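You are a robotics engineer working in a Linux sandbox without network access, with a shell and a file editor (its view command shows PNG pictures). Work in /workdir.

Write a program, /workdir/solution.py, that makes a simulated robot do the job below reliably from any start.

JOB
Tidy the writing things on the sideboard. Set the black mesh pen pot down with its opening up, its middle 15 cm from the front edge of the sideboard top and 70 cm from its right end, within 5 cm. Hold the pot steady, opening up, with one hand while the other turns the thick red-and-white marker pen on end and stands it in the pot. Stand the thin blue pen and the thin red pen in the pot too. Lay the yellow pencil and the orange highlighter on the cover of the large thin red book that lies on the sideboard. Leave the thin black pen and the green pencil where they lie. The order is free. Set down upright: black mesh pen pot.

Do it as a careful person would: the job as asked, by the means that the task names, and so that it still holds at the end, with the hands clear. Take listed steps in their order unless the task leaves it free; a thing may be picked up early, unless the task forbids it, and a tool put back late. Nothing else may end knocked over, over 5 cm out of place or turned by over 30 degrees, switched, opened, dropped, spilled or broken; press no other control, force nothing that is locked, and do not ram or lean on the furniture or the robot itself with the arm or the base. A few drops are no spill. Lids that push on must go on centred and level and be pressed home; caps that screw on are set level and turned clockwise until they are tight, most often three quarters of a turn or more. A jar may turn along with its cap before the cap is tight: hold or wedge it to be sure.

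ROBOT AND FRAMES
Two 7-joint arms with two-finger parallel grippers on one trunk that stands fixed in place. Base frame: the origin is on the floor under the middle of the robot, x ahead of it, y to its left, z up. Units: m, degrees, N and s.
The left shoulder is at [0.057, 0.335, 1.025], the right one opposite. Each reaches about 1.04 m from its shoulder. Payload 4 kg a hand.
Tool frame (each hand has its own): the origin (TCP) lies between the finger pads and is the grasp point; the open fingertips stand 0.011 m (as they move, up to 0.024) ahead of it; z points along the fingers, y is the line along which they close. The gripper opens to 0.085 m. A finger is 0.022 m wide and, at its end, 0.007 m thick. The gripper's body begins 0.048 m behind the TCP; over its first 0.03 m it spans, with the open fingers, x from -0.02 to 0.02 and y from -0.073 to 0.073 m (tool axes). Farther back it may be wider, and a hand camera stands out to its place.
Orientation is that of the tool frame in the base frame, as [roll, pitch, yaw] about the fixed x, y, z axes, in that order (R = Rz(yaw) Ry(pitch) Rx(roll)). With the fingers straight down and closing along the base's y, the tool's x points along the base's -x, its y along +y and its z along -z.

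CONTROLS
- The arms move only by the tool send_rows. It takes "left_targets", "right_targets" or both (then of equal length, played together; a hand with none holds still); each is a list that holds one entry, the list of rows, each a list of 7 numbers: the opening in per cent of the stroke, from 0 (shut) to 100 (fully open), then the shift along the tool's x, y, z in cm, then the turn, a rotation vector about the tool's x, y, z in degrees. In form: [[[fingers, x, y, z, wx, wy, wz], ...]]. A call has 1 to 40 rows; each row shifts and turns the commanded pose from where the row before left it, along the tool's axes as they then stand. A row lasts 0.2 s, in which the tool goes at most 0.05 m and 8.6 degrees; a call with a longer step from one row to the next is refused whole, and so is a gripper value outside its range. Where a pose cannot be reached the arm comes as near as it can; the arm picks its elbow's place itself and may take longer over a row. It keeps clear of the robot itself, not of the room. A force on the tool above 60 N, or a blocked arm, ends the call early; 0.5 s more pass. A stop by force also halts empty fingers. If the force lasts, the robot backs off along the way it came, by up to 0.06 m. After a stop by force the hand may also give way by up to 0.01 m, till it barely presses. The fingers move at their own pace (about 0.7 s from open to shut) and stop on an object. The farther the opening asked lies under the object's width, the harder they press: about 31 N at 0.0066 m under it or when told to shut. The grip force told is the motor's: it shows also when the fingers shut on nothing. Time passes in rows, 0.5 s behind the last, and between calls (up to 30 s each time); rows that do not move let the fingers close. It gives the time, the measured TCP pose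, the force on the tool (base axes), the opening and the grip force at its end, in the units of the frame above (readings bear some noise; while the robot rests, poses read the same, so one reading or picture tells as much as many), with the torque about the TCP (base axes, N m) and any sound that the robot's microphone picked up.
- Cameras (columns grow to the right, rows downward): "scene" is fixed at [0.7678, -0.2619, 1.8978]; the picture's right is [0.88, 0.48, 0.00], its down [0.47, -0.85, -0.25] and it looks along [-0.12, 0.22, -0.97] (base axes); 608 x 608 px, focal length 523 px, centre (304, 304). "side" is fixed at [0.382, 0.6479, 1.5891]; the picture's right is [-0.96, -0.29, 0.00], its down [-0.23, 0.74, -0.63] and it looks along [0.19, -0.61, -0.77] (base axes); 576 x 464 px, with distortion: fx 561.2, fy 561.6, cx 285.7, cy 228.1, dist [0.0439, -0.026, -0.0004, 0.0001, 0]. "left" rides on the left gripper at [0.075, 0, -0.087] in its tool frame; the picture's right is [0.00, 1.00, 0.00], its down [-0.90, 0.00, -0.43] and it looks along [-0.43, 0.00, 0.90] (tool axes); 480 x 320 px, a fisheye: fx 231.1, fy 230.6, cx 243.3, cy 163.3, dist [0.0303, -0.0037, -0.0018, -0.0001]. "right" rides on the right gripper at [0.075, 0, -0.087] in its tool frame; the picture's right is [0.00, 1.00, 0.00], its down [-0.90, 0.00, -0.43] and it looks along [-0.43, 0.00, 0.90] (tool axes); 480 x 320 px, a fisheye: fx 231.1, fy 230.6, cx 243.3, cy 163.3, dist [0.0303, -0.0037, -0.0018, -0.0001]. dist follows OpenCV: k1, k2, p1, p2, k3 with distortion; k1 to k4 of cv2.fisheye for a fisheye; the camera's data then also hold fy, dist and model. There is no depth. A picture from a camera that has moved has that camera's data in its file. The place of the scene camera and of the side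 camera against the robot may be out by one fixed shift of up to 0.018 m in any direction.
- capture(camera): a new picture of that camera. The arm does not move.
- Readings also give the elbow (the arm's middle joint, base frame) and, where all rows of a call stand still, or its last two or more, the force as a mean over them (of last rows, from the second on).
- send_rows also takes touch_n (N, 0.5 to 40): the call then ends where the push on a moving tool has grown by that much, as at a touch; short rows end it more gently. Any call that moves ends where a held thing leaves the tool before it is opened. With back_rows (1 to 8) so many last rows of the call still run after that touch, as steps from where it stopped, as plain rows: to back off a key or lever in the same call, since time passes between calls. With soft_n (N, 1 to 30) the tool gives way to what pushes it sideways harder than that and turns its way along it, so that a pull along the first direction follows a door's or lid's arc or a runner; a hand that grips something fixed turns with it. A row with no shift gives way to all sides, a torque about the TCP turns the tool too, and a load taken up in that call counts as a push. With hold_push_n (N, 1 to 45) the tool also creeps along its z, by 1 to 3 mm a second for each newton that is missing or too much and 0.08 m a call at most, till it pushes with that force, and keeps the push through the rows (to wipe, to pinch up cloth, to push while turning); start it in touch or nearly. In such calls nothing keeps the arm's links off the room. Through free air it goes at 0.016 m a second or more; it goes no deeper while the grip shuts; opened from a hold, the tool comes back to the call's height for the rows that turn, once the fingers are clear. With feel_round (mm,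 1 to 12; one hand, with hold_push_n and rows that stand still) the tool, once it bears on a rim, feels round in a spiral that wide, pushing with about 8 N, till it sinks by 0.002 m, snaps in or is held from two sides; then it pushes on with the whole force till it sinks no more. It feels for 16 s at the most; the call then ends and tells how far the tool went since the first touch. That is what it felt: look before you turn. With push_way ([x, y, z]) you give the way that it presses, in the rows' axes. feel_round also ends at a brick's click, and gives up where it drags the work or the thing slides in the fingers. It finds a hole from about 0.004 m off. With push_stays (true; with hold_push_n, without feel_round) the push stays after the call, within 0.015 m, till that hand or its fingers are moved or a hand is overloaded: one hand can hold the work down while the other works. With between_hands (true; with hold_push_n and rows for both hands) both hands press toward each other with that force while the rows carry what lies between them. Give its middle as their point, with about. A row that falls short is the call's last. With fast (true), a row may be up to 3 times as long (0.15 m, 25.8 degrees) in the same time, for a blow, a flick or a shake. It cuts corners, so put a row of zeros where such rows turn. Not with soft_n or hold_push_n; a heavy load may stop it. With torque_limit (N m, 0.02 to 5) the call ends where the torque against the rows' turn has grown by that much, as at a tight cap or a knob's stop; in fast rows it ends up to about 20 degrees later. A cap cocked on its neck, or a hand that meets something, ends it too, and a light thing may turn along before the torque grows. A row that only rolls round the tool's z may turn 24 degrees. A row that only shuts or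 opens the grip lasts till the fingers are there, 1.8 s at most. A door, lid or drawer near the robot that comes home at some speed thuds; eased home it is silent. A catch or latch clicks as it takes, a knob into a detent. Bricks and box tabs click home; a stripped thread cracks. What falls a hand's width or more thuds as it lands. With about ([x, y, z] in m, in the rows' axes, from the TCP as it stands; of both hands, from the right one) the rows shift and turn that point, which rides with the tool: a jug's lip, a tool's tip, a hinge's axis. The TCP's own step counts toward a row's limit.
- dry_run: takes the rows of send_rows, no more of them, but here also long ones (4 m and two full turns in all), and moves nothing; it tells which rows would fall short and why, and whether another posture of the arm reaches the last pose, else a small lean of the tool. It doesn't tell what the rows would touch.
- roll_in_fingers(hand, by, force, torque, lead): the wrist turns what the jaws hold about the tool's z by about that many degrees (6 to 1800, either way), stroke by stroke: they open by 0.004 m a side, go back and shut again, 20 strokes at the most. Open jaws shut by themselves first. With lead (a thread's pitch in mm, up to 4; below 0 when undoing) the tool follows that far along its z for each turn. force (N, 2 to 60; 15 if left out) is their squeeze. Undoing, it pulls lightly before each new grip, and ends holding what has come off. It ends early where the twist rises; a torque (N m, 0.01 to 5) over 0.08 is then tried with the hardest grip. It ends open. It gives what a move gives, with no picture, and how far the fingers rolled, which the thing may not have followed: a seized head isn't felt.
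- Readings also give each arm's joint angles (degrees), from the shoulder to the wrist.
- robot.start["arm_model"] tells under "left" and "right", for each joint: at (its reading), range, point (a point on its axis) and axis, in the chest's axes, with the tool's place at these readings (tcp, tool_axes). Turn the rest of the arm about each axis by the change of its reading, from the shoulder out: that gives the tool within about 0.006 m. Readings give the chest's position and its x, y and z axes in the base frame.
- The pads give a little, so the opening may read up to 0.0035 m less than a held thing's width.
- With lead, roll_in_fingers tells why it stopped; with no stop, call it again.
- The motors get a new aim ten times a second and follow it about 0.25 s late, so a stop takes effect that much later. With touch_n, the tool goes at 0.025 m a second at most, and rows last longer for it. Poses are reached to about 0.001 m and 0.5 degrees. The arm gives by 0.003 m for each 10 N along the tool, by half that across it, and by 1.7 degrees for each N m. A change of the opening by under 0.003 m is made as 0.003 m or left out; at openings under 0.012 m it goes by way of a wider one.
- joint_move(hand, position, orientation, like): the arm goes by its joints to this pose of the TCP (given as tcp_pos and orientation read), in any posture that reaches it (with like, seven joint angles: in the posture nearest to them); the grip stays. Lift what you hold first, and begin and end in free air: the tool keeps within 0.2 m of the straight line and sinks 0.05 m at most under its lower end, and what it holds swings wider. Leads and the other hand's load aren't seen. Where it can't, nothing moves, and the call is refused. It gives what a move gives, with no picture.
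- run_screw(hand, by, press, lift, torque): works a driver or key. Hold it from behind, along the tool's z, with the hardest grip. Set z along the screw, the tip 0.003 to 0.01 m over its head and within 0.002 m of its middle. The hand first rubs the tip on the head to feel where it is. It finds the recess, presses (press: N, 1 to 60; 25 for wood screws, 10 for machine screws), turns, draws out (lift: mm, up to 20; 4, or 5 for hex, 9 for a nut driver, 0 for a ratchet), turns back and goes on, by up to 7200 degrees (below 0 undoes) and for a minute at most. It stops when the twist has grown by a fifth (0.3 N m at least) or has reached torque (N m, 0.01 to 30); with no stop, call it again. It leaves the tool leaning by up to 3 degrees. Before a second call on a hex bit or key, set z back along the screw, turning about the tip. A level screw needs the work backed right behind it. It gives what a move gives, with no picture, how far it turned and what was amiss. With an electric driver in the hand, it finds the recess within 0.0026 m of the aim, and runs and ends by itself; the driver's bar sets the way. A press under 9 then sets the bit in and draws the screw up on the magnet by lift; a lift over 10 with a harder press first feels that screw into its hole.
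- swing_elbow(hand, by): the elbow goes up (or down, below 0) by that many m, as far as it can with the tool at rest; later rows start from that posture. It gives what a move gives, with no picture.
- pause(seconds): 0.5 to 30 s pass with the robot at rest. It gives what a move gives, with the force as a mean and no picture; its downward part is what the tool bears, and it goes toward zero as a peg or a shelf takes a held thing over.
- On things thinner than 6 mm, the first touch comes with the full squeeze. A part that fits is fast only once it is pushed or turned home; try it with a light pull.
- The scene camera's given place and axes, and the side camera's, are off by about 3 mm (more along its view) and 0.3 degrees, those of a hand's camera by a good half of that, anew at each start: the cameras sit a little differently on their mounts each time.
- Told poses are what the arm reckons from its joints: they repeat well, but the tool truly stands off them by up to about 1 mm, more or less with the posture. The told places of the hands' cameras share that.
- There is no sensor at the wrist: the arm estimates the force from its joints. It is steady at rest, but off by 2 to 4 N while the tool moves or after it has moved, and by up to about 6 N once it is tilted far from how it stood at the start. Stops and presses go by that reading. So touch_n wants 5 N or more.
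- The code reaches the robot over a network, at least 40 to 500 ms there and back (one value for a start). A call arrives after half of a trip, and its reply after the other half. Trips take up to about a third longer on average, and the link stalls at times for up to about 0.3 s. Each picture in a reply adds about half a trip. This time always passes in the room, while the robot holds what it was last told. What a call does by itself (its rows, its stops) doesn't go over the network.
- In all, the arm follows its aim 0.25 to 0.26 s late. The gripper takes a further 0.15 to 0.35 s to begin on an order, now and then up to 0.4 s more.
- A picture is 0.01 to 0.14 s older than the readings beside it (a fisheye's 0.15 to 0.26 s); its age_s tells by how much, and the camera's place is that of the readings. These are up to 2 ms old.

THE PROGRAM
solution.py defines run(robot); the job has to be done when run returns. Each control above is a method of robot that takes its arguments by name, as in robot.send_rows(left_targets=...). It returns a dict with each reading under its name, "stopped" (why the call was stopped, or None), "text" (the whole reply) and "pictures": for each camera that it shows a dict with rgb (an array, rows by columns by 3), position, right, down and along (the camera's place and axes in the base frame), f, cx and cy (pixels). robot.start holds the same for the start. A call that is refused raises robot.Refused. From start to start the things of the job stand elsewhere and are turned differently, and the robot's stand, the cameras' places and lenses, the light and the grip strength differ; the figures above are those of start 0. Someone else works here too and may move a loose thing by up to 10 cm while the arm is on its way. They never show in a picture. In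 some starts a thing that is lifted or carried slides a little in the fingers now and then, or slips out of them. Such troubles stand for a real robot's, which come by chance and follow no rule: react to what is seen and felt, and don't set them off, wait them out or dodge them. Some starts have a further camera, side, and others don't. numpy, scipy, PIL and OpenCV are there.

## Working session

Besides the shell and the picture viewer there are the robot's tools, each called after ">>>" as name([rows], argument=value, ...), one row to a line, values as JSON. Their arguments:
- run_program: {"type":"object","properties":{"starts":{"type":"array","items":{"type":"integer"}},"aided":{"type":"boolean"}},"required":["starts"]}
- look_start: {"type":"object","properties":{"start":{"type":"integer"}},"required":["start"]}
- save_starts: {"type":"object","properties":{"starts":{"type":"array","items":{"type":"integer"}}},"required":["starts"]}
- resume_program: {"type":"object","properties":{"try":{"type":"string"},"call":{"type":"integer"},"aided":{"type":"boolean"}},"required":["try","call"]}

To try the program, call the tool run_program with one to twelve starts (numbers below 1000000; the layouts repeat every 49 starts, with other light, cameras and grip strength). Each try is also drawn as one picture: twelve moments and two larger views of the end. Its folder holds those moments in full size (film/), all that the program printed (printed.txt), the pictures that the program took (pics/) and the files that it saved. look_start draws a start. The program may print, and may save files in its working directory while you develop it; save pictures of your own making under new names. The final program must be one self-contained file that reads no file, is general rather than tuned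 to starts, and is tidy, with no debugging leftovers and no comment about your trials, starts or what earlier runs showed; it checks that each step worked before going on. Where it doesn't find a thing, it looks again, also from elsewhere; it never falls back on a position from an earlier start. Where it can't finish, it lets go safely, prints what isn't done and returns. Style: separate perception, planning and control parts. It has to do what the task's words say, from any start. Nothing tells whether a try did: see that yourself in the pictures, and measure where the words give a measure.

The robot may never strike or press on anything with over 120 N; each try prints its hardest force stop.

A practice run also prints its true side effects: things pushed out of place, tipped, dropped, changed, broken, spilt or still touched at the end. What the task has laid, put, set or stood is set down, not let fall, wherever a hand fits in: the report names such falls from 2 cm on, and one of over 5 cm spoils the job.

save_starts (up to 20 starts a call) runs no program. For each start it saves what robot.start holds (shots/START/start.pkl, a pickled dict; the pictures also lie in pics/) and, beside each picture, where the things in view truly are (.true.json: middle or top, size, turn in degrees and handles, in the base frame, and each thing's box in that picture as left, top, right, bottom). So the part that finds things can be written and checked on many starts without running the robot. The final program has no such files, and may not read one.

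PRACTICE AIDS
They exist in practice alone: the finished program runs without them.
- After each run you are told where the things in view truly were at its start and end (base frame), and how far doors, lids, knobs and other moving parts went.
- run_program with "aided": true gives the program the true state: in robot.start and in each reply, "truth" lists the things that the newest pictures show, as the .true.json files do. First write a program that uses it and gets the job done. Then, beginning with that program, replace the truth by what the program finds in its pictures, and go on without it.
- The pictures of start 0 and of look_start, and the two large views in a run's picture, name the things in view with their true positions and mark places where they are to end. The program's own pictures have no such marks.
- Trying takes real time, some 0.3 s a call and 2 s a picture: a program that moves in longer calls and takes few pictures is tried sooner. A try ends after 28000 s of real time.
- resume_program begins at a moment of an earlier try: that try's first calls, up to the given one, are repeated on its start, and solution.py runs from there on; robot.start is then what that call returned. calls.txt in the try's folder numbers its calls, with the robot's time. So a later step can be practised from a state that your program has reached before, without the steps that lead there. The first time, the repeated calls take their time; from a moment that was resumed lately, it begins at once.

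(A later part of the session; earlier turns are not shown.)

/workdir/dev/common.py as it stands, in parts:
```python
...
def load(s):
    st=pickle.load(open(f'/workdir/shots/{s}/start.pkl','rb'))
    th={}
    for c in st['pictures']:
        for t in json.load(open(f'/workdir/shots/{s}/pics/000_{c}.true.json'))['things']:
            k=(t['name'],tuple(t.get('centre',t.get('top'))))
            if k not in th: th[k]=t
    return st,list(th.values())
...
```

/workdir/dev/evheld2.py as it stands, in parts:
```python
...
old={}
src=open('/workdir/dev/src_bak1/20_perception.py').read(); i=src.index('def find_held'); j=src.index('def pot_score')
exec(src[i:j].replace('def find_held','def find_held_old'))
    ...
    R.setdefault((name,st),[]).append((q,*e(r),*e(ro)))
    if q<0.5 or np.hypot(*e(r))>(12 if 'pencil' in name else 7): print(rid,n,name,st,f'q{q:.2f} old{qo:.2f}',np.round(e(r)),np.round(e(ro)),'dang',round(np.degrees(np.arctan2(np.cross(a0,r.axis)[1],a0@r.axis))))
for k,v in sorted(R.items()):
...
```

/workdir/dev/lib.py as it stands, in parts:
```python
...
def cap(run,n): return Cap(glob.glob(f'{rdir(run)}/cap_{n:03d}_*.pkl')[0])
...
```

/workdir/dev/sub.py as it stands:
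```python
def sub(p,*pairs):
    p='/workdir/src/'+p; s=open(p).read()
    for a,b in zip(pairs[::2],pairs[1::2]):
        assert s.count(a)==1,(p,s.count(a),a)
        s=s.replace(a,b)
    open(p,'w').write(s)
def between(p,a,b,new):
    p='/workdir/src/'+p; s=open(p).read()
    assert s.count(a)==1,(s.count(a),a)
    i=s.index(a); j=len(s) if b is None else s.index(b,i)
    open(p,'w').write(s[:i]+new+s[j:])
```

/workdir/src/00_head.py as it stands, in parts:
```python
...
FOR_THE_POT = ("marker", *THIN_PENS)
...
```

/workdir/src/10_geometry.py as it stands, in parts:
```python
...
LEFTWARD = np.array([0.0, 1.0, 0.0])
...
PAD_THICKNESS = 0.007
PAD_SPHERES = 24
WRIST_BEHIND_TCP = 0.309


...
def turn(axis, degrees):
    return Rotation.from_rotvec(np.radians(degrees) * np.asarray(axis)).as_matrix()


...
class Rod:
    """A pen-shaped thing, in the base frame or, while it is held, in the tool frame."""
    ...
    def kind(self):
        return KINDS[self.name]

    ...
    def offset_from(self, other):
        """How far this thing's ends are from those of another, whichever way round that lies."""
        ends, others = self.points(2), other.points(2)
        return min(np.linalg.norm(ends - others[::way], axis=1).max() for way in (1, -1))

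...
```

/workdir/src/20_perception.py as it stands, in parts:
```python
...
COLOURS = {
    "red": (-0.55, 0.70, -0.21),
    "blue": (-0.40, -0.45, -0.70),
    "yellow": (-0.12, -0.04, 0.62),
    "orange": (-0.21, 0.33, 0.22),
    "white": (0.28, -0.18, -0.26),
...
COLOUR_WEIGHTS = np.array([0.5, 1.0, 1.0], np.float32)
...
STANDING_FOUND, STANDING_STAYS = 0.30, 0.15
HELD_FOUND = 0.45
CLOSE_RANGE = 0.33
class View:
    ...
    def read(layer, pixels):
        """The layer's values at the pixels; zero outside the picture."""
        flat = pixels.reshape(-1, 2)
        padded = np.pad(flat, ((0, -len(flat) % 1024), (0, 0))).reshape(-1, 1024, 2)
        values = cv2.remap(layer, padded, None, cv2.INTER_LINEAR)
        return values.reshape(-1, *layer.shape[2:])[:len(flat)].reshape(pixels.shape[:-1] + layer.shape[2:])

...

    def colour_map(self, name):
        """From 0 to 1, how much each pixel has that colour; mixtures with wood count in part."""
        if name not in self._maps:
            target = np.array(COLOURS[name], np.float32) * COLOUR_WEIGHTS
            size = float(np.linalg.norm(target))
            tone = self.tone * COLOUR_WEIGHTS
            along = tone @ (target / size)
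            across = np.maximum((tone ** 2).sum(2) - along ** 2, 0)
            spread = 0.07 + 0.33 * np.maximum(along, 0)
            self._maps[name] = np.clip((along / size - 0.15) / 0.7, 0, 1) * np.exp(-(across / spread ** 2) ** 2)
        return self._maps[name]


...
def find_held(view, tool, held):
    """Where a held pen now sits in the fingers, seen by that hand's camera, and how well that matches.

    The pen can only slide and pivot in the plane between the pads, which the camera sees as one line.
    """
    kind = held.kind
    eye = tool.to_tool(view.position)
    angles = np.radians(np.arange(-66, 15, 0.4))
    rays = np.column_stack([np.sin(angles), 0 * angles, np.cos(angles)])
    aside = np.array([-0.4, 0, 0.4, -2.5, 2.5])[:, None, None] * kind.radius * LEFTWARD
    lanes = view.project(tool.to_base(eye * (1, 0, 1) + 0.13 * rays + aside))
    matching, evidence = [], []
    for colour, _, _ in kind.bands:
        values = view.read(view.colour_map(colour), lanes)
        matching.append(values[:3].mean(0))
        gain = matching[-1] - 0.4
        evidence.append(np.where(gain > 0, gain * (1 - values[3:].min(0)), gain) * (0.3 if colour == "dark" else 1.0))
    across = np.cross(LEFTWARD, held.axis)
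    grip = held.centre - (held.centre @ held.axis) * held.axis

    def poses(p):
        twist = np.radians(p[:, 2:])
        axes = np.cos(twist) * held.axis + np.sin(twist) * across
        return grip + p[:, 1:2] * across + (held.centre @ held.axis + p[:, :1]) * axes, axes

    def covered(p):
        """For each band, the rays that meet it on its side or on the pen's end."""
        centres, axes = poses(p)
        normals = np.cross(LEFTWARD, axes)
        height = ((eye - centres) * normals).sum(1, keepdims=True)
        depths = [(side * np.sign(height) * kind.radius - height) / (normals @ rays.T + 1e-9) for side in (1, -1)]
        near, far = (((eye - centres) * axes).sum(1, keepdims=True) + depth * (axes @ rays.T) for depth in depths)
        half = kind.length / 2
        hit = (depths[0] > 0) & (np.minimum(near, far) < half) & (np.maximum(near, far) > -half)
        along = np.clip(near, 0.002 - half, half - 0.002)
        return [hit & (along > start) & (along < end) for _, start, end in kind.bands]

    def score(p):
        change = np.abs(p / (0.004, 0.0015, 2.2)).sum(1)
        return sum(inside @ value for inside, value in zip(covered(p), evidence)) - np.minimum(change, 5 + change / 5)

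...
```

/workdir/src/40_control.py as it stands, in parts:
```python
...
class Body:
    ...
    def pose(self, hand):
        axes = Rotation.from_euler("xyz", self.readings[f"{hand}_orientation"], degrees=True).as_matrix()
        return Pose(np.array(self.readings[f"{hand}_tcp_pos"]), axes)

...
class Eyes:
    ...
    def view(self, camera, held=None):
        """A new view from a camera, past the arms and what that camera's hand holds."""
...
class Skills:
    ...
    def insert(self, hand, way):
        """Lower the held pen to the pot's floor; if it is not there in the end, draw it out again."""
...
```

View /workdir/dev/m0.png

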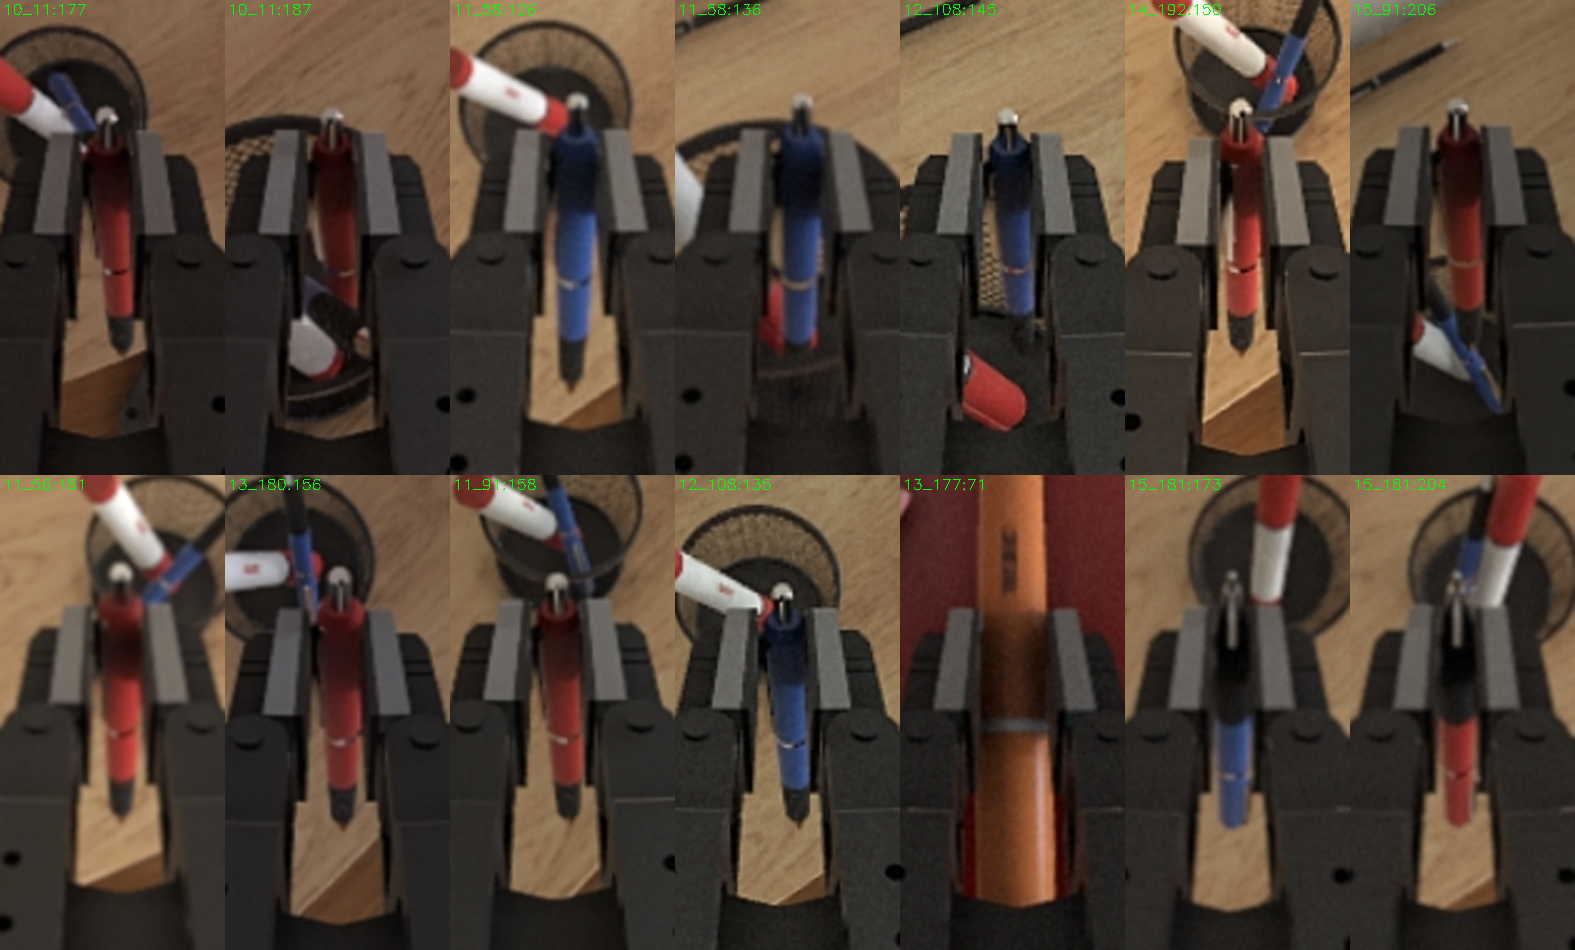

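```bash
cd /workdir && export OMP_NUM_THREADS=1 && cat > dev/tmp2.py <<'E'
import sys; sys.path.insert(0,'/workdir/dev')
from sub import *
sub('20_perception.py','''    def colour_map(self, name):
        """From 0 to 1, how much each pixel has that colour; mixtures with wood count in part."""
        if name not in self._maps:
            target = np.array(COLOURS[name], np.float32) * COLOUR_WEIGHTS
''','''    def colour_map(self, name, shade=0.0):
        """From 0 to 1, how much each pixel has that colour, darkened by shade; mixtures with wood count in part."""
        if (name, shade) not in self._maps:
            target = (np.array(COLOURS[name]) - (shade, 0, 0)).astype(np.float32) * COLOUR_WEIGHTS
''','''            self._maps[name] = np.clip((along / size - 0.15) / 0.7, 0, 1) * np.exp(-(across / spread ** 2) ** 2)
        return self._maps[name]
''','''            self._maps[name, shade] = np.clip((along / size - 0.15) / 0.7, 0, 1) * np.exp(-(across / spread ** 2) ** 2)
        return self._maps[name, shade]
''','''    aside = np.array([-0.4, 0, 0.4, -2.5, 2.5])[:, None, None] * kind.radius * LEFTWARD
''','''    aside = np.array([-2.5, -0.7, -0.35, 0, 0.35, 0.7, 2.5])[:, None, None] * kind.radius * LEFTWARD
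''','''        values = view.read(view.colour_map(colour), lanes)
        matching.append(values[:3].mean(0))
        gain = matching[-1] - 0.4
        evidence.append(np.where(gain > 0, gain * (1 - values[3:].min(0)), gain) * (0.3 if colour == "dark" else 1.0))
''','''        shades = (0.0,) if colour in ("white", "dark") else (0.0, 0.5, 1.0)
        values = np.max([view.read(view.colour_map(colour, shade), lanes) for shade in shades], axis=0)
        matching.append(np.sort(values[1:-1], axis=0)[-2:].mean(0))
        gain, background = matching[-1] - 0.4, np.minimum(values[0], values[-1])
        evidence.append(np.where(gain > 0, gain * (1 - background), gain) * (0.3 if colour == "dark" else 1.0))
''')
E
python dev/tmp2.py && python dev/evheld2.py
```

```text
10_11 174 red pen out q0.96 old0.54 [-7. -1.] [-7. -0.] dang -1
10_11 177 red pen out q0.85 old0.30 [-8. -1.] [-7. -0.] dang -1
10_11 182 red pen out q0.91 old0.39 [-9. -2.] [-6. -0.] dang -2
10_11 187 red pen in q0.87 old0.27 [-10.  -1.] [-7.  2.] dang -2
11_56 150 blue pen out q0.96 old0.69 [-7.  0.] [-3.  0.] dang 0
11_56 155 blue pen out q0.94 old0.66 [-7. -0.] [-3. -0.] dang 0
11_56 160 blue pen in q0.90 old0.50 [-8. -0.] [-4.  0.] dang -1
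11_56 181 red pen out q0.89 old0.31 [-8.  1.] [-2.  2.] dang 0
11_56 186 red pen out q0.89 old0.34 [-9.  1.] [-7.  1.] dang 0
11_56 191 red pen in q0.88 old0.31 [-8.  1.] [-7.  1.] dang 0
11_58 126 blue pen out q0.95 old0.31 [-8. -0.] [-5.  0.] dang 0
11_58 131 blue pen out q0.94 old0.31 [-8. -2.] [-5. -1.] dang -1
11_58 136 blue pen in q0.91 old0.22 [-8. -1.] [-5. -0.] dang -1
11_65 158 red pen out q0.91 old0.59 [-13.  -2.] [-8. -2.] dang 0
11_65 161 red pen out q0.87 old0.56 [-13.  -3.] [-7. -2.] dang 0
11_65 166 red pen out q0.89 old0.53 [-11.  -3.] [-6. -1.] dang 0
11_65 171 red pen in q0.90 old0.55 [-11.  -3.] [-2. -2.] dang 0
11_91 158 red pen out q0.84 old0.32 [-10.   0.] [-7.  0.] dang 0
11_91 161 red pen out q0.92 old0.38 [-10.  -0.] [-7. -0.] dang 0
11_91 166 red pen out q0.93 old0.39 [-10.  -2.] [-6. -1.] dang -2
11_91 171 red pen in q0.93 old0.42 [-10.  -3.] [ 3. -0.] dang -4
12_101 162 red pen in q0.77 old0.36 [-8. -1.] [-6. -2.] dang 3
12_108 135 blue pen out q0.94 old0.37 [-10.  -0.] [-7. -0.] dang 0
12_108 140 blue pen out q0.89 old0.30 [-10.  -1.] [-7. -1.] dang 0
12_108 145 blue pen in q0.85 old0.26 [-9. -0.] [-7. -0.] dang 0
12_110 119 blue pen out q0.96 old0.66 [-8. -0.] [-4.  0.] dang 0
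12_110 124 blue pen out q0.91 old0.55 [-9. -1.] [-5. -0.] dang 0
12_110 129 blue pen in q0.94 old0.64 [-9. -1.] [-4.  0.] dang -1
12_110 151 red pen out q0.90 old0.56 [-10.  -1.] [-6. -1.] dang 0
12_110 156 red pen out q0.92 old0.57 [-11.  -0.] [-6. -0.] dang 0
12_110 161 red pen in q0.92 old0.57 [-11.   1.] [-5.  1.] dang 0
12_113 119 blue pen out q0.95 old0.73 [-8. -1.] [-5. -0.] dang 0
12_113 124 blue pen out q0.91 old0.68 [-8. -1.] [-5. -1.] dang 0
12_113 129 blue pen in q0.94 old0.70 [-8. -0.] [-5.  1.] dang -1
12_113 150 red pen out q0.90 old0.47 [-9. -0.] [-6.  0.] dang -1
12_113 155 red pen out q0.93 old0.49 [-9. -1.] [-7. -0.] dang -1
12_113 160 red pen in q0.94 old0.43 [-9. -1.] [-6. -0.] dang -1
13_168 96 marker in q0.93 old0.86 [-7. -1.] [-6. -0.] dang 3
13_172 119 blue pen out q0.93 old0.47 [-10.  -1.] [-5. -1.] dang 0
13_172 124 blue pen out q0.91 old0.41 [-10.  -1.] [-4. -0.] dang -1
13_172 129 blue pen in q0.87 old0.48 [-10.   0.] [-0.  1.] dang -1
13_174 157 blue pen out q0.94 old0.70 [-8. -0.] [-5.  0.] dang 0
13_175 127 blue pen out q0.91 old0.55 [-11.  -1.] [-7. -1.] dang 0
13_175 132 blue pen out q0.88 old0.51 [-11.  -2.] [-7. -2.] dang 0
13_175 138 blue pen in q0.86 old0.45 [-11.  -2.] [-7. -1.] dang 0
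13_175 164 red pen out q0.94 old0.63 [-7. -2.] [-5. -2.] dang -1
13_175 169 red pen in q0.93 old0.59 [-7. -1.] [-5. -1.] dang -1
13_180 156 red pen out q0.87 old0.37 [-7. -2.] [-5. -1.] dang -1
14_181 127 blue pen out q0.97 old0.70 [-7.  0.] [-4. -0.] dang 0
14_181 132 blue pen out q0.86 old0.60 [-8. -1.] [-4. -1.] dang 0
14_181 137 blue pen in q0.82 old0.47 [-9. -1.] [-5.  0.] dang -1
14_187 119 blue pen out q0.94 old0.57 [-9.  0.] [-6.  0.] dang 0
14_187 122 blue pen out q0.92 old0.46 [-10.  -1.] [-5. -0.] dang 0
14_187 127 blue pen out q0.90 old0.44 [-10.  -2.] [-4. -0.] dang 0
14_187 132 blue pen in q0.87 old0.45 [-10.  -1.] [-4. -0.] dang 0
14_191 180 red pen out q0.91 old0.66 [-3. -7.] [-2. -2.] dang -5
14_192 150 red pen out q0.89 old0.28 [-7. -1.] [-3. -1.] dang -1
14_192 155 red pen out q0.87 old0.32 [-7. -1.] [-4. -0.] dang -1
14_192 160 red pen in q0.89 old0.34 [-7.  0.] [-4.  0.] dang -1
15_174 152 blue pen out q0.97 old0.74 [-7. -1.] [-4. -1.] dang 0
15_174 157 blue pen out q0.95 old0.70 [-7. -1.] [-4. -0.] dang 0
15_181 94 marker out q0.84 old0.31 [-6. -4.] [  3. -37.] dang 32
15_181 99 marker in q0.94 old0.41 [-4. -8.] [ 60. -39.] dang 96
15_91 201 red pen out q0.91 old0.38 [-8. -0.] [-6. -0.] dang 0
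15_91 206 red pen out q0.92 old0.32 [-9. -0.] [-7. -0.] dang 0
15_91 211 red pen in q0.89 old0.31 [-10.   0.] [-6.  1.] dang -1
('blue pen', 'in') 54 q [0.807 0.825 0.902] rms new [4.844 0.985] old [2.856 0.808]
('blue pen', 'out') 113 q [0.838 0.888 0.949] rms new [4.768 1.02 ] old [3.052 0.926]
('highlighter', 'out') 65 q [0.776 0.841 0.938] rms new [2.11 1.54] old [2.079 1.522]
('marker', 'in') 55 q [0.779 0.867 0.929] rms new [2.712 1.619] old [8.472 5.424]
('marker', 'out') 116 q [0.716 0.797 0.899] rms new [2.924 1.11 ] old [2.589 4.919]
('red pen', 'in') 54 q [0.74  0.801 0.877] rms new [4.98  1.105] old [3.481 0.793]
('red pen', 'out') 136 q [0.83  0.869 0.927] rms new [4.67  1.134] old [3.523 0.774]
('yellow pencil', 'out') 54 q [0.841 0.86  0.915] rms new [5.886 0.76 ] old [5.78  0.759]
34.776296492
```

```bash
cd /workdir && export OMP_NUM_THREADS=1 && cat > dev/tmp2.py <<'E'
import sys; sys.path.insert(0,'/workdir/dev')
from sub import *
sub('20_perception.py','''        half = kind.length / 2
        hit = (depths[0] > 0) & (np.minimum(near, far) < half) & (np.maximum(near, far) > -half)
        along = np.clip(near, 0.002 - half, half - 0.002)
''','''        hit = (depths[0] > 0) & (np.minimum(near, far) < last) & (np.maximum(near, far) > first)
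        along = np.clip(near, first + 0.002, last - 0.002)
''','''    across = np.cross(LEFTWARD, held.axis)
    grip = held''','''    first, last = min(band[1] for band in kind.bands), max(band[2] for band in kind.bands)
    across = np.cross(LEFTWARD, held.axis)
    grip = held''','HELD_FOUND = 0.45','HELD_FOUND = 0.60')
E
python dev/tmp2.py && python dev/evheld2.py
```

```text
11_56 155 blue pen out q0.94 old0.66 [-7. -0.] [-3. -0.] dang 0
11_56 160 blue pen in q0.91 old0.50 [-7.  0.] [-4.  0.] dang 0
11_65 119 blue pen out q0.97 old0.72 [-8. -1.] [-4. -1.] dang 0
11_65 124 blue pen out q0.91 old0.65 [-7. -1.] [-3. -0.] dang 0
11_65 129 blue pen in q0.85 old0.48 [-7. -0.] [-3.  0.] dang 0
12_101 162 red pen in q0.78 old0.36 [-8. -1.] [-6. -2.] dang 3
12_110 119 blue pen out q0.96 old0.66 [-8. -0.] [-4.  0.] dang 0
12_110 124 blue pen out q0.91 old0.55 [-9. -1.] [-5. -0.] dang 0
12_110 129 blue pen in q0.94 old0.64 [-8. -1.] [-4.  0.] dang 0
12_113 119 blue pen out q0.96 old0.73 [-8. -1.] [-5. -0.] dang 0
12_113 124 blue pen out q0.91 old0.68 [-8. -1.] [-5. -1.] dang 0
12_113 129 blue pen in q0.95 old0.70 [-8. -0.] [-5.  1.] dang -1
13_174 157 blue pen out q0.94 old0.70 [-8. -0.] [-5.  0.] dang 0
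13_174 191 red pen out q0.93 old0.65 [-7. -2.] [-6. -1.] dang 0
14_191 180 red pen out q0.92 old0.66 [-3. -7.] [-2. -2.] dang -5
15_174 152 blue pen out q0.98 old0.74 [-7. -1.] [-4. -1.] dang 0
15_174 157 blue pen out q0.95 old0.70 [-7. -1.] [-4. -0.] dang 0
15_181 94 marker out q0.84 old0.31 [-6. -4.] [  3. -37.] dang 32
15_181 99 marker in q0.93 old0.41 [-4. -9.] [ 60. -39.] dang 97
('blue pen', 'in') 54 q [0.81  0.837 0.908] rms new [3.815 0.743] old [2.856 0.808]
('blue pen', 'out') 113 q [0.836 0.871 0.946] rms new [3.972 0.849] old [3.052 0.926]
('highlighter', 'out') 65 q [0.776 0.848 0.944] rms new [2.149 1.515] old [2.079 1.522]
('marker', 'in') 55 q [0.758 0.868 0.93 ] rms new [2.78  1.651] old [8.472 5.424]
('marker', 'out') 116 q [0.698 0.797 0.9  ] rms new [3.021 1.123] old [2.589 4.919]
('red pen', 'in') 54 q [0.773 0.794 0.878] rms new [2.797 0.975] old [3.481 0.793]
('red pen', 'out') 136 q [0.797 0.844 0.925] rms new [2.697 0.929] old [3.523 0.774]
('yellow pencil', 'out') 54 q [0.829 0.857 0.913] rms new [5.7   0.761] old [5.78  0.759]
35.152176651999994
```

```bash
cd /workdir && export OMP_NUM_THREADS=1 && cat > dev/tmp2.py <<'E'
import sys; sys.path.insert(0,'/workdir/dev')
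from sub import *
sub('20_perception.py','matching[-1] - 0.4,','matching[-1] - 0.5,')
E
python dev/tmp2.py && python dev/evheld2.py && cat > dev/evheld3.py <<'E'
exec(open('/workdir/dev/lib.py').read())
S=pickle.load(open('/workdir/dev/heldset.pkl','rb'))
rng=np.random.default_rng(0); bad=0;N=0
for rid,n,name,c0,a0,T in S[::2]:
    c=cap(rid,n); tool=c.body.pose(c.cam); v=c.view()
    ref,_=find_held(v,tool,Rod(name,c0,a0))
    tw=rng.choice([-90,-60,-35,-20,-10,10,20,35])*(1 if name in FOR_THE_POT else 0.4); sl=rng.uniform(-0.015,0.015)
    R=turn(LEFTWARD,tw); g=ref.centre-(ref.centre@ref.axis)*ref.axis
    pr=Rod(name,g+R@(ref.centre-g+sl*ref.axis),R@ref.axis)
    r,q=find_held(v,tool,pr); N+=1
    if r.offset_from(ref)>0.012: bad+=1; print(rid,n,name,'in' if 'insert' in c.stack else '',tw,round(sl*1000),f'q{q:.2f} off{1000*r.offset_from(ref):.0f} dang',round(np.degrees(np.arctan2(np.cross(ref.axis,r.axis)[1],ref.axis@r.axis))),'al',round(1000*(r.centre-ref.centre)@ref.axis))
print(bad,N)
E
python dev/evheld3.py | tail -50
```

```text
11_56 155 blue pen out q0.94 old0.66 [-7. -0.] [-3. -0.] dang 0
11_56 160 blue pen in q0.91 old0.50 [-7.  0.] [-4.  0.] dang 0
12_110 119 blue pen out q0.96 old0.66 [-8. -0.] [-4.  0.] dang 0
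12_110 124 blue pen out q0.91 old0.55 [-9. -1.] [-5. -0.] dang 0
12_110 129 blue pen in q0.94 old0.64 [-8. -1.] [-4.  0.] dang 0
12_113 119 blue pen out q0.97 old0.73 [-7. -1.] [-5. -0.] dang 0
12_113 124 blue pen out q0.91 old0.68 [-7. -1.] [-5. -1.] dang 0
12_113 129 blue pen in q0.95 old0.70 [-7.  0.] [-5.  1.] dang 0
13_174 157 blue pen out q0.94 old0.70 [-7. -0.] [-5.  0.] dang 0
13_174 191 red pen out q0.94 old0.65 [-7. -1.] [-6. -1.] dang 1
15_181 99 marker in q0.94 old0.41 [-4. -8.] [ 60. -39.] dang 96
('blue pen', 'in') 54 q [0.828 0.836 0.912] rms new [3.611 0.66 ] old [2.856 0.808]
('blue pen', 'out') 113 q [0.856 0.874 0.951] rms new [3.794 0.826] old [3.052 0.926]
('highlighter', 'out') 65 q [0.776 0.848 0.945] rms new [2.081 1.534] old [2.079 1.522]
('marker', 'in') 55 q [0.782 0.874 0.933] rms new [2.691 1.665] old [8.472 5.424]
('marker', 'out') 116 q [0.731 0.804 0.902] rms new [2.847 1.128] old [2.589 4.919]
('red pen', 'in') 54 q [0.773 0.807 0.879] rms new [2.734 0.978] old [3.481 0.793]
('red pen', 'out') 136 q [0.834 0.871 0.926] rms new [2.471 0.682] old [3.523 0.774]
('yellow pencil', 'out') 54 q [0.835 0.857 0.913] rms new [5.632 0.758] old [5.78  0.759]
35.092623360999994
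13_177 47 yellow pencil  8.0 9 q0.88 off12 dang 8 al 0
13_179 108 marker  -60 -7 q0.94 off20 dang 5 al 15
13_179 150 blue pen  -60 2 q0.88 off34 dang 6 al 27
13_179 177 red pen  -35 12 q0.97 off15 dang 2 al 13
13_180 25 yellow pencil  -24.0 -5 q0.78 off37 dang -24 al -4
13_180 122 blue pen  10 -5 q0.93 off22 dang 10 al -4
13_180 166 red pen in -10 -10 q0.85 off20 dang -9 al -2
14_181 95 marker  -60 2 q0.89 off21 dang 5 al 15
14_181 137 blue pen in 20 -15 q0.92 off35 dang 14 al -13
14_181 164 red pen  -10 6 q0.75 off22 dang -10 al 7
14_182 25 yellow pencil  -8.0 4 q0.87 off12 dang -8 al 1
14_182 125 blue pen  -90 2 q0.63 off124 dang -90 al 51
14_182 151 red pen  -10 15 q0.83 off16 dang -6 al 10
14_184 49 highlighter  -36.0 3 q0.95 off29 dang -23 al -7
14_184 111 marker  -60 6 q0.93 off22 dang 4 al 16
14_184 152 blue pen  -60 6 q0.89 off32 dang 5 al 25
14_185 121 blue pen  35 -13 q0.97 off17 dang 2 al 15
14_185 131 blue pen in -35 -14 q0.89 off13 dang 0 al 11
14_185 157 red pen  -60 -9 q0.85 off32 dang -3 al 24
14_186 97 marker in -90 -3 q0.86 off24 dang 6 al -14
14_186 156 red pen  -60 4 q0.94 off28 dang 5 al 20
14_186 166 red pen in -90 -13 q0.92 off108 dang -141 al 77
14_187 119 blue pen  -10 -14 q0.69 off24 dang -10 al -14
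14_187 169 red pen  -60 -10 q0.93 off36 dang 5 al 29
14_188 88 marker  -90 10 q0.75 off32 dang 5 al -26
14_188 130 blue pen in -10 8 q0.82 off22 dang -10 al 0
14_191 107 marker  -90 -5 q0.80 off37 dang 6 al -30
14_191 185 red pen in -60 14 q0.94 off39 dang 10 al 30
14_192 129 blue pen in 35 8 q0.89 off72 dang 35 al 16
14_192 155 red pen  -90 4 q0.85 off104 dang -119 al -63
14_193 33 yellow pencil  14.0 -4 q0.97 off21 dang 14 al 2
14_193 92 marker  -90 -8 q0.81 off36 dang 6 al -30
14_193 134 blue pen  -60 2 q0.91 off32 dang 4 al 25
14_193 160 red pen  -60 1 q0.87 off36 dang 4 al 30
14_193 170 red pen in -90 8 q0.87 off40 dang 4 al 32
15_111 135 blue pen  -60 6 q0.91 off31 dang 6 al 23
15_111 161 red pen  -60 14 q0.93 off34 dang 5 al 27
15_111 171 red pen in -60 5 q0.84 off30 dang 3 al 24
15_174 193 red pen in 10 5 q0.84 off21 dang 10 al 4
15_181 49 highlighter  -14.0 2 q0.90 off13 dang -12 al 2
15_181 135 marker  -90 -3 q0.88 off34 dang 9 al 25
15_181 178 blue pen  10 12 q0.85 off20 dang 9 al 7
15_191 109 marker  -60 -9 q0.86 off21 dang 3 al -17
15_191 158 blue pen in -10 -8 q0.88 off21 dang -10 al 4
15_191 183 red pen  -35 2 q0.91 off14 dang 2 al 12
15_191 189 red pen  -90 -9 q0.93 off45 dang 6 al 37
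15_191 224 red pen  -90 10 q0.92 off42 dang 7 al 33
15_91 31 yellow pencil  8.0 -6 q0.89 off12 dang 8 al 0
15_91 175 blue pen  -35 1 q0.95 off12 dang 2 al 9
136 324
```

```bash
cd /workdir && export OMP_NUM_THREADS=1 && cat > dev/tmp2.py <<'E'
import sys; sys.path.insert(0,'/workdir/dev')
from sub import *
sub('20_perception.py','''    grip = held.centre - (held.centre @ held.axis) * held.axis
''','''    overhang = (held.centre - PAD_CENTRE) @ held.axis
    pivot = held.centre - overhang * held.axis
''','return grip + p[:, 1:2] * across + (held.centre @ held.axis + p[:, :1]) * axes, axes','return pivot + p[:, 1:2] * across + (overhang + p[:, :1]) * axes, axes',
'(0.004, 0.0015, 2.2)','(0.004, 0.0015, 4.0)')
sub('10_geometry.py','PAD_SPHERES = 24\n','PAD_SPHERES = 24\nPAD_CENTRE = np.array([0.0, 0.0, 0.018])\n')
E
python dev/tmp2.py && python dev/evheld2.py | tail -16 && sed -i 's/g=ref.centre-(ref.centre@ref.axis)\*ref.axis/g=ref.centre-((ref.centre-PAD_CENTRE)@ref.axis)*ref.axis/' dev/evheld3.py && python dev/evheld3.py | tail -40
```

```text
13_174 157 blue pen out q0.94 old0.70 [-7. -0.] [-5.  0.] dang 0
13_174 186 red pen out q0.98 old0.73 [-7. -1.] [-5. -1.] dang 1
13_174 191 red pen out q0.94 old0.65 [-7. -1.] [-6. -1.] dang 1
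15_181 89 marker out q0.87 old0.30 [-6. -4.] [  3. -37.] dang 33
15_181 94 marker out q0.89 old0.31 [-6. -3.] [  3. -37.] dang 34
('blue pen', 'in') 54 q [0.81  0.842 0.912] rms new [3.286 0.863] old [2.856 0.808]
('blue pen', 'out') 113 q [0.836 0.88  0.951] rms new [3.363 0.747] old [3.052 0.926]
('highlighter', 'out') 65 q [0.776 0.853 0.949] rms new [2.114 1.498] old [2.079 1.522]
('marker', 'in') 55 q [0.782 0.869 0.931] rms new [2.576 1.276] old [8.472 5.424]
('marker', 'out') 116 q [0.724 0.807 0.908] rms new [2.902 1.163] old [2.589 4.919]
('red pen', 'in') 54 q [0.796 0.833 0.889] rms new [2.537 1.804] old [3.481 0.793]
('red pen', 'out') 136 q [0.834 0.874 0.93 ] rms new [2.414 0.881] old [3.523 0.774]
('yellow pencil', 'out') 54 q [0.842 0.857 0.916] rms new [5.56  0.773] old [5.78  0.759]
36.58950986
11_65 129 blue pen in -20 14 q0.77 off17 dang -5 al 14
11_65 171 red pen in -90 4 q0.86 off107 dang -123 al -72
11_78 119 highlighter  14.0 -12 q0.95 off14 dang 13 al 2
11_78 228 red pen in -90 14 q0.94 off15 dang 8 al -2
11_80 119 blue pen  -60 12 q0.95 off15 dang -1 al 14
11_80 156 red pen  20 -8 q0.93 off17 dang 7 al -8
11_85 31 yellow pencil  14.0 13 q0.94 off22 dang 14 al 3
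11_85 150 blue pen  -10 13 q0.83 off15 dang -4 al 13
11_85 160 blue pen in 10 7 q0.84 off21 dang 10 al 7
11_91 166 red pen  -90 -13 q0.90 off107 dang -121 al -70
12_101 126 blue pen  20 -6 q0.95 off29 dang 14 al -5
12_103 127 blue pen  -60 10 q0.94 off13 dang -1 al 12
12_108 145 blue pen in 10 0 q0.82 off13 dang 6 al 2
12_111 133 blue pen in 10 -10 q0.92 off22 dang 9 al -9
12_112 122 blue pen  -10 14 q0.91 off16 dang -4 al 15
12_113 119 blue pen  -60 -9 q0.94 off15 dang -2 al 13
12_115 52 highlighter  -36.0 7 q0.95 off20 dang -17 al 6
12_115 133 blue pen in 10 -12 q0.96 off24 dang 10 al -12
13_166 49 highlighter  -36.0 -9 q0.94 off42 dang -36 al -9
13_166 120 blue pen  20 15 q0.92 off14 dang -2 al 14
13_166 130 blue pen in -10 14 q0.85 off16 dang -5 al 12
13_167 124 blue pen  10 -13 q0.98 off22 dang 9 al -10
13_170 161 red pen  -90 -15 q0.79 off108 dang -121 al -70
13_172 124 blue pen  10 14 q0.91 off15 dang 6 al 9
13_174 152 blue pen  -90 -2 q0.94 off14 dang -2 al 12
13_174 162 blue pen in 10 3 q0.93 off16 dang 8 al 3
13_175 55 highlighter  14.0 10 q0.94 off15 dang 14 al -2
13_175 127 blue pen  35 -14 q0.93 off97 dang 54 al -44
13_175 138 blue pen in -90 2 q0.80 off105 dang -119 al -65
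13_180 122 blue pen  10 -5 q0.95 off15 dang 7 al -5
13_180 166 red pen in -10 -10 q0.85 off19 dang -9 al -1
14_181 137 blue pen in 20 -15 q0.92 off34 dang 14 al -13
14_184 49 highlighter  -36.0 3 q0.95 off28 dang -24 al -7
14_185 157 red pen  -60 -9 q0.90 off18 dang -7 al 7
14_187 119 blue pen  -10 -14 q0.74 off20 dang -8 al -14
14_188 130 blue pen in -10 8 q0.82 off21 dang -10 al 1
14_192 129 blue pen in 35 8 q0.90 off68 dang 35 al 15
14_192 155 red pen  -90 4 q0.86 off108 dang -123 al -74
15_174 193 red pen in 10 5 q0.84 off21 dang 10 al 5
48 324
```

```bash
cd /workdir && export OMP_NUM_THREADS=1 && sed -i "s/np.hypot(\*e(r))>(12 if 'pencil' in name else 7)/abs(e(r)[0])>10 or abs(e(r)[1])>3.5/" dev/evheld2.py && python dev/evheld2.py | head -30
```

```text
10_11 187 red pen in q0.91 old0.27 [0. 5.] [-7.  2.] dang 4
10_24 161 red pen in q0.90 old0.40 [1. 6.] [-5.  1.] dang 7
11_56 191 red pen in q0.89 old0.31 [-1.  5.] [-7.  1.] dang 5
11_85 102 highlighter out q0.92 old0.57 [-1. -4.] [-1. -4.] dang 0
12_111 171 red pen in q0.85 old0.40 [3. 5.] [4. 0.] dang 6
13_147 163 red pen in q0.85 old0.37 [2. 5.] [-4.  1.] dang 5
13_174 76 marker in q0.90 old0.78 [-1.  4.] [-2.  3.] dang 2
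13_175 90 marker out q0.90 old0.73 [-2.  4.] [-1.  1.] dang 4
14_182 49 highlighter out q0.94 old0.68 [-3. -5.] [-2. -5.] dang 8
14_191 180 red pen out q0.92 old0.66 [-2. -6.] [-2. -2.] dang -5
15_181 89 marker out q0.87 old0.30 [-6. -4.] [  3. -37.] dang 33
('blue pen', 'in') 54 q [0.81  0.842 0.912] rms new [3.286 0.863] old [2.856 0.808]
('blue pen', 'out') 113 q [0.836 0.88  0.951] rms new [3.363 0.747] old [3.052 0.926]
('highlighter', 'out') 65 q [0.776 0.853 0.949] rms new [2.114 1.498] old [2.079 1.522]
('marker', 'in') 55 q [0.782 0.869 0.931] rms new [2.576 1.276] old [8.472 5.424]
('marker', 'out') 116 q [0.724 0.807 0.908] rms new [2.902 1.163] old [2.589 4.919]
('red pen', 'in') 54 q [0.796 0.833 0.889] rms new [2.537 1.804] old [3.481 0.793]
('red pen', 'out') 136 q [0.834 0.874 0.93 ] rms new [2.414 0.881] old [3.523 0.774]
('yellow pencil', 'out') 54 q [0.842 0.857 0.916] rms new [5.56  0.773] old [5.78  0.759]
36.264680123
```

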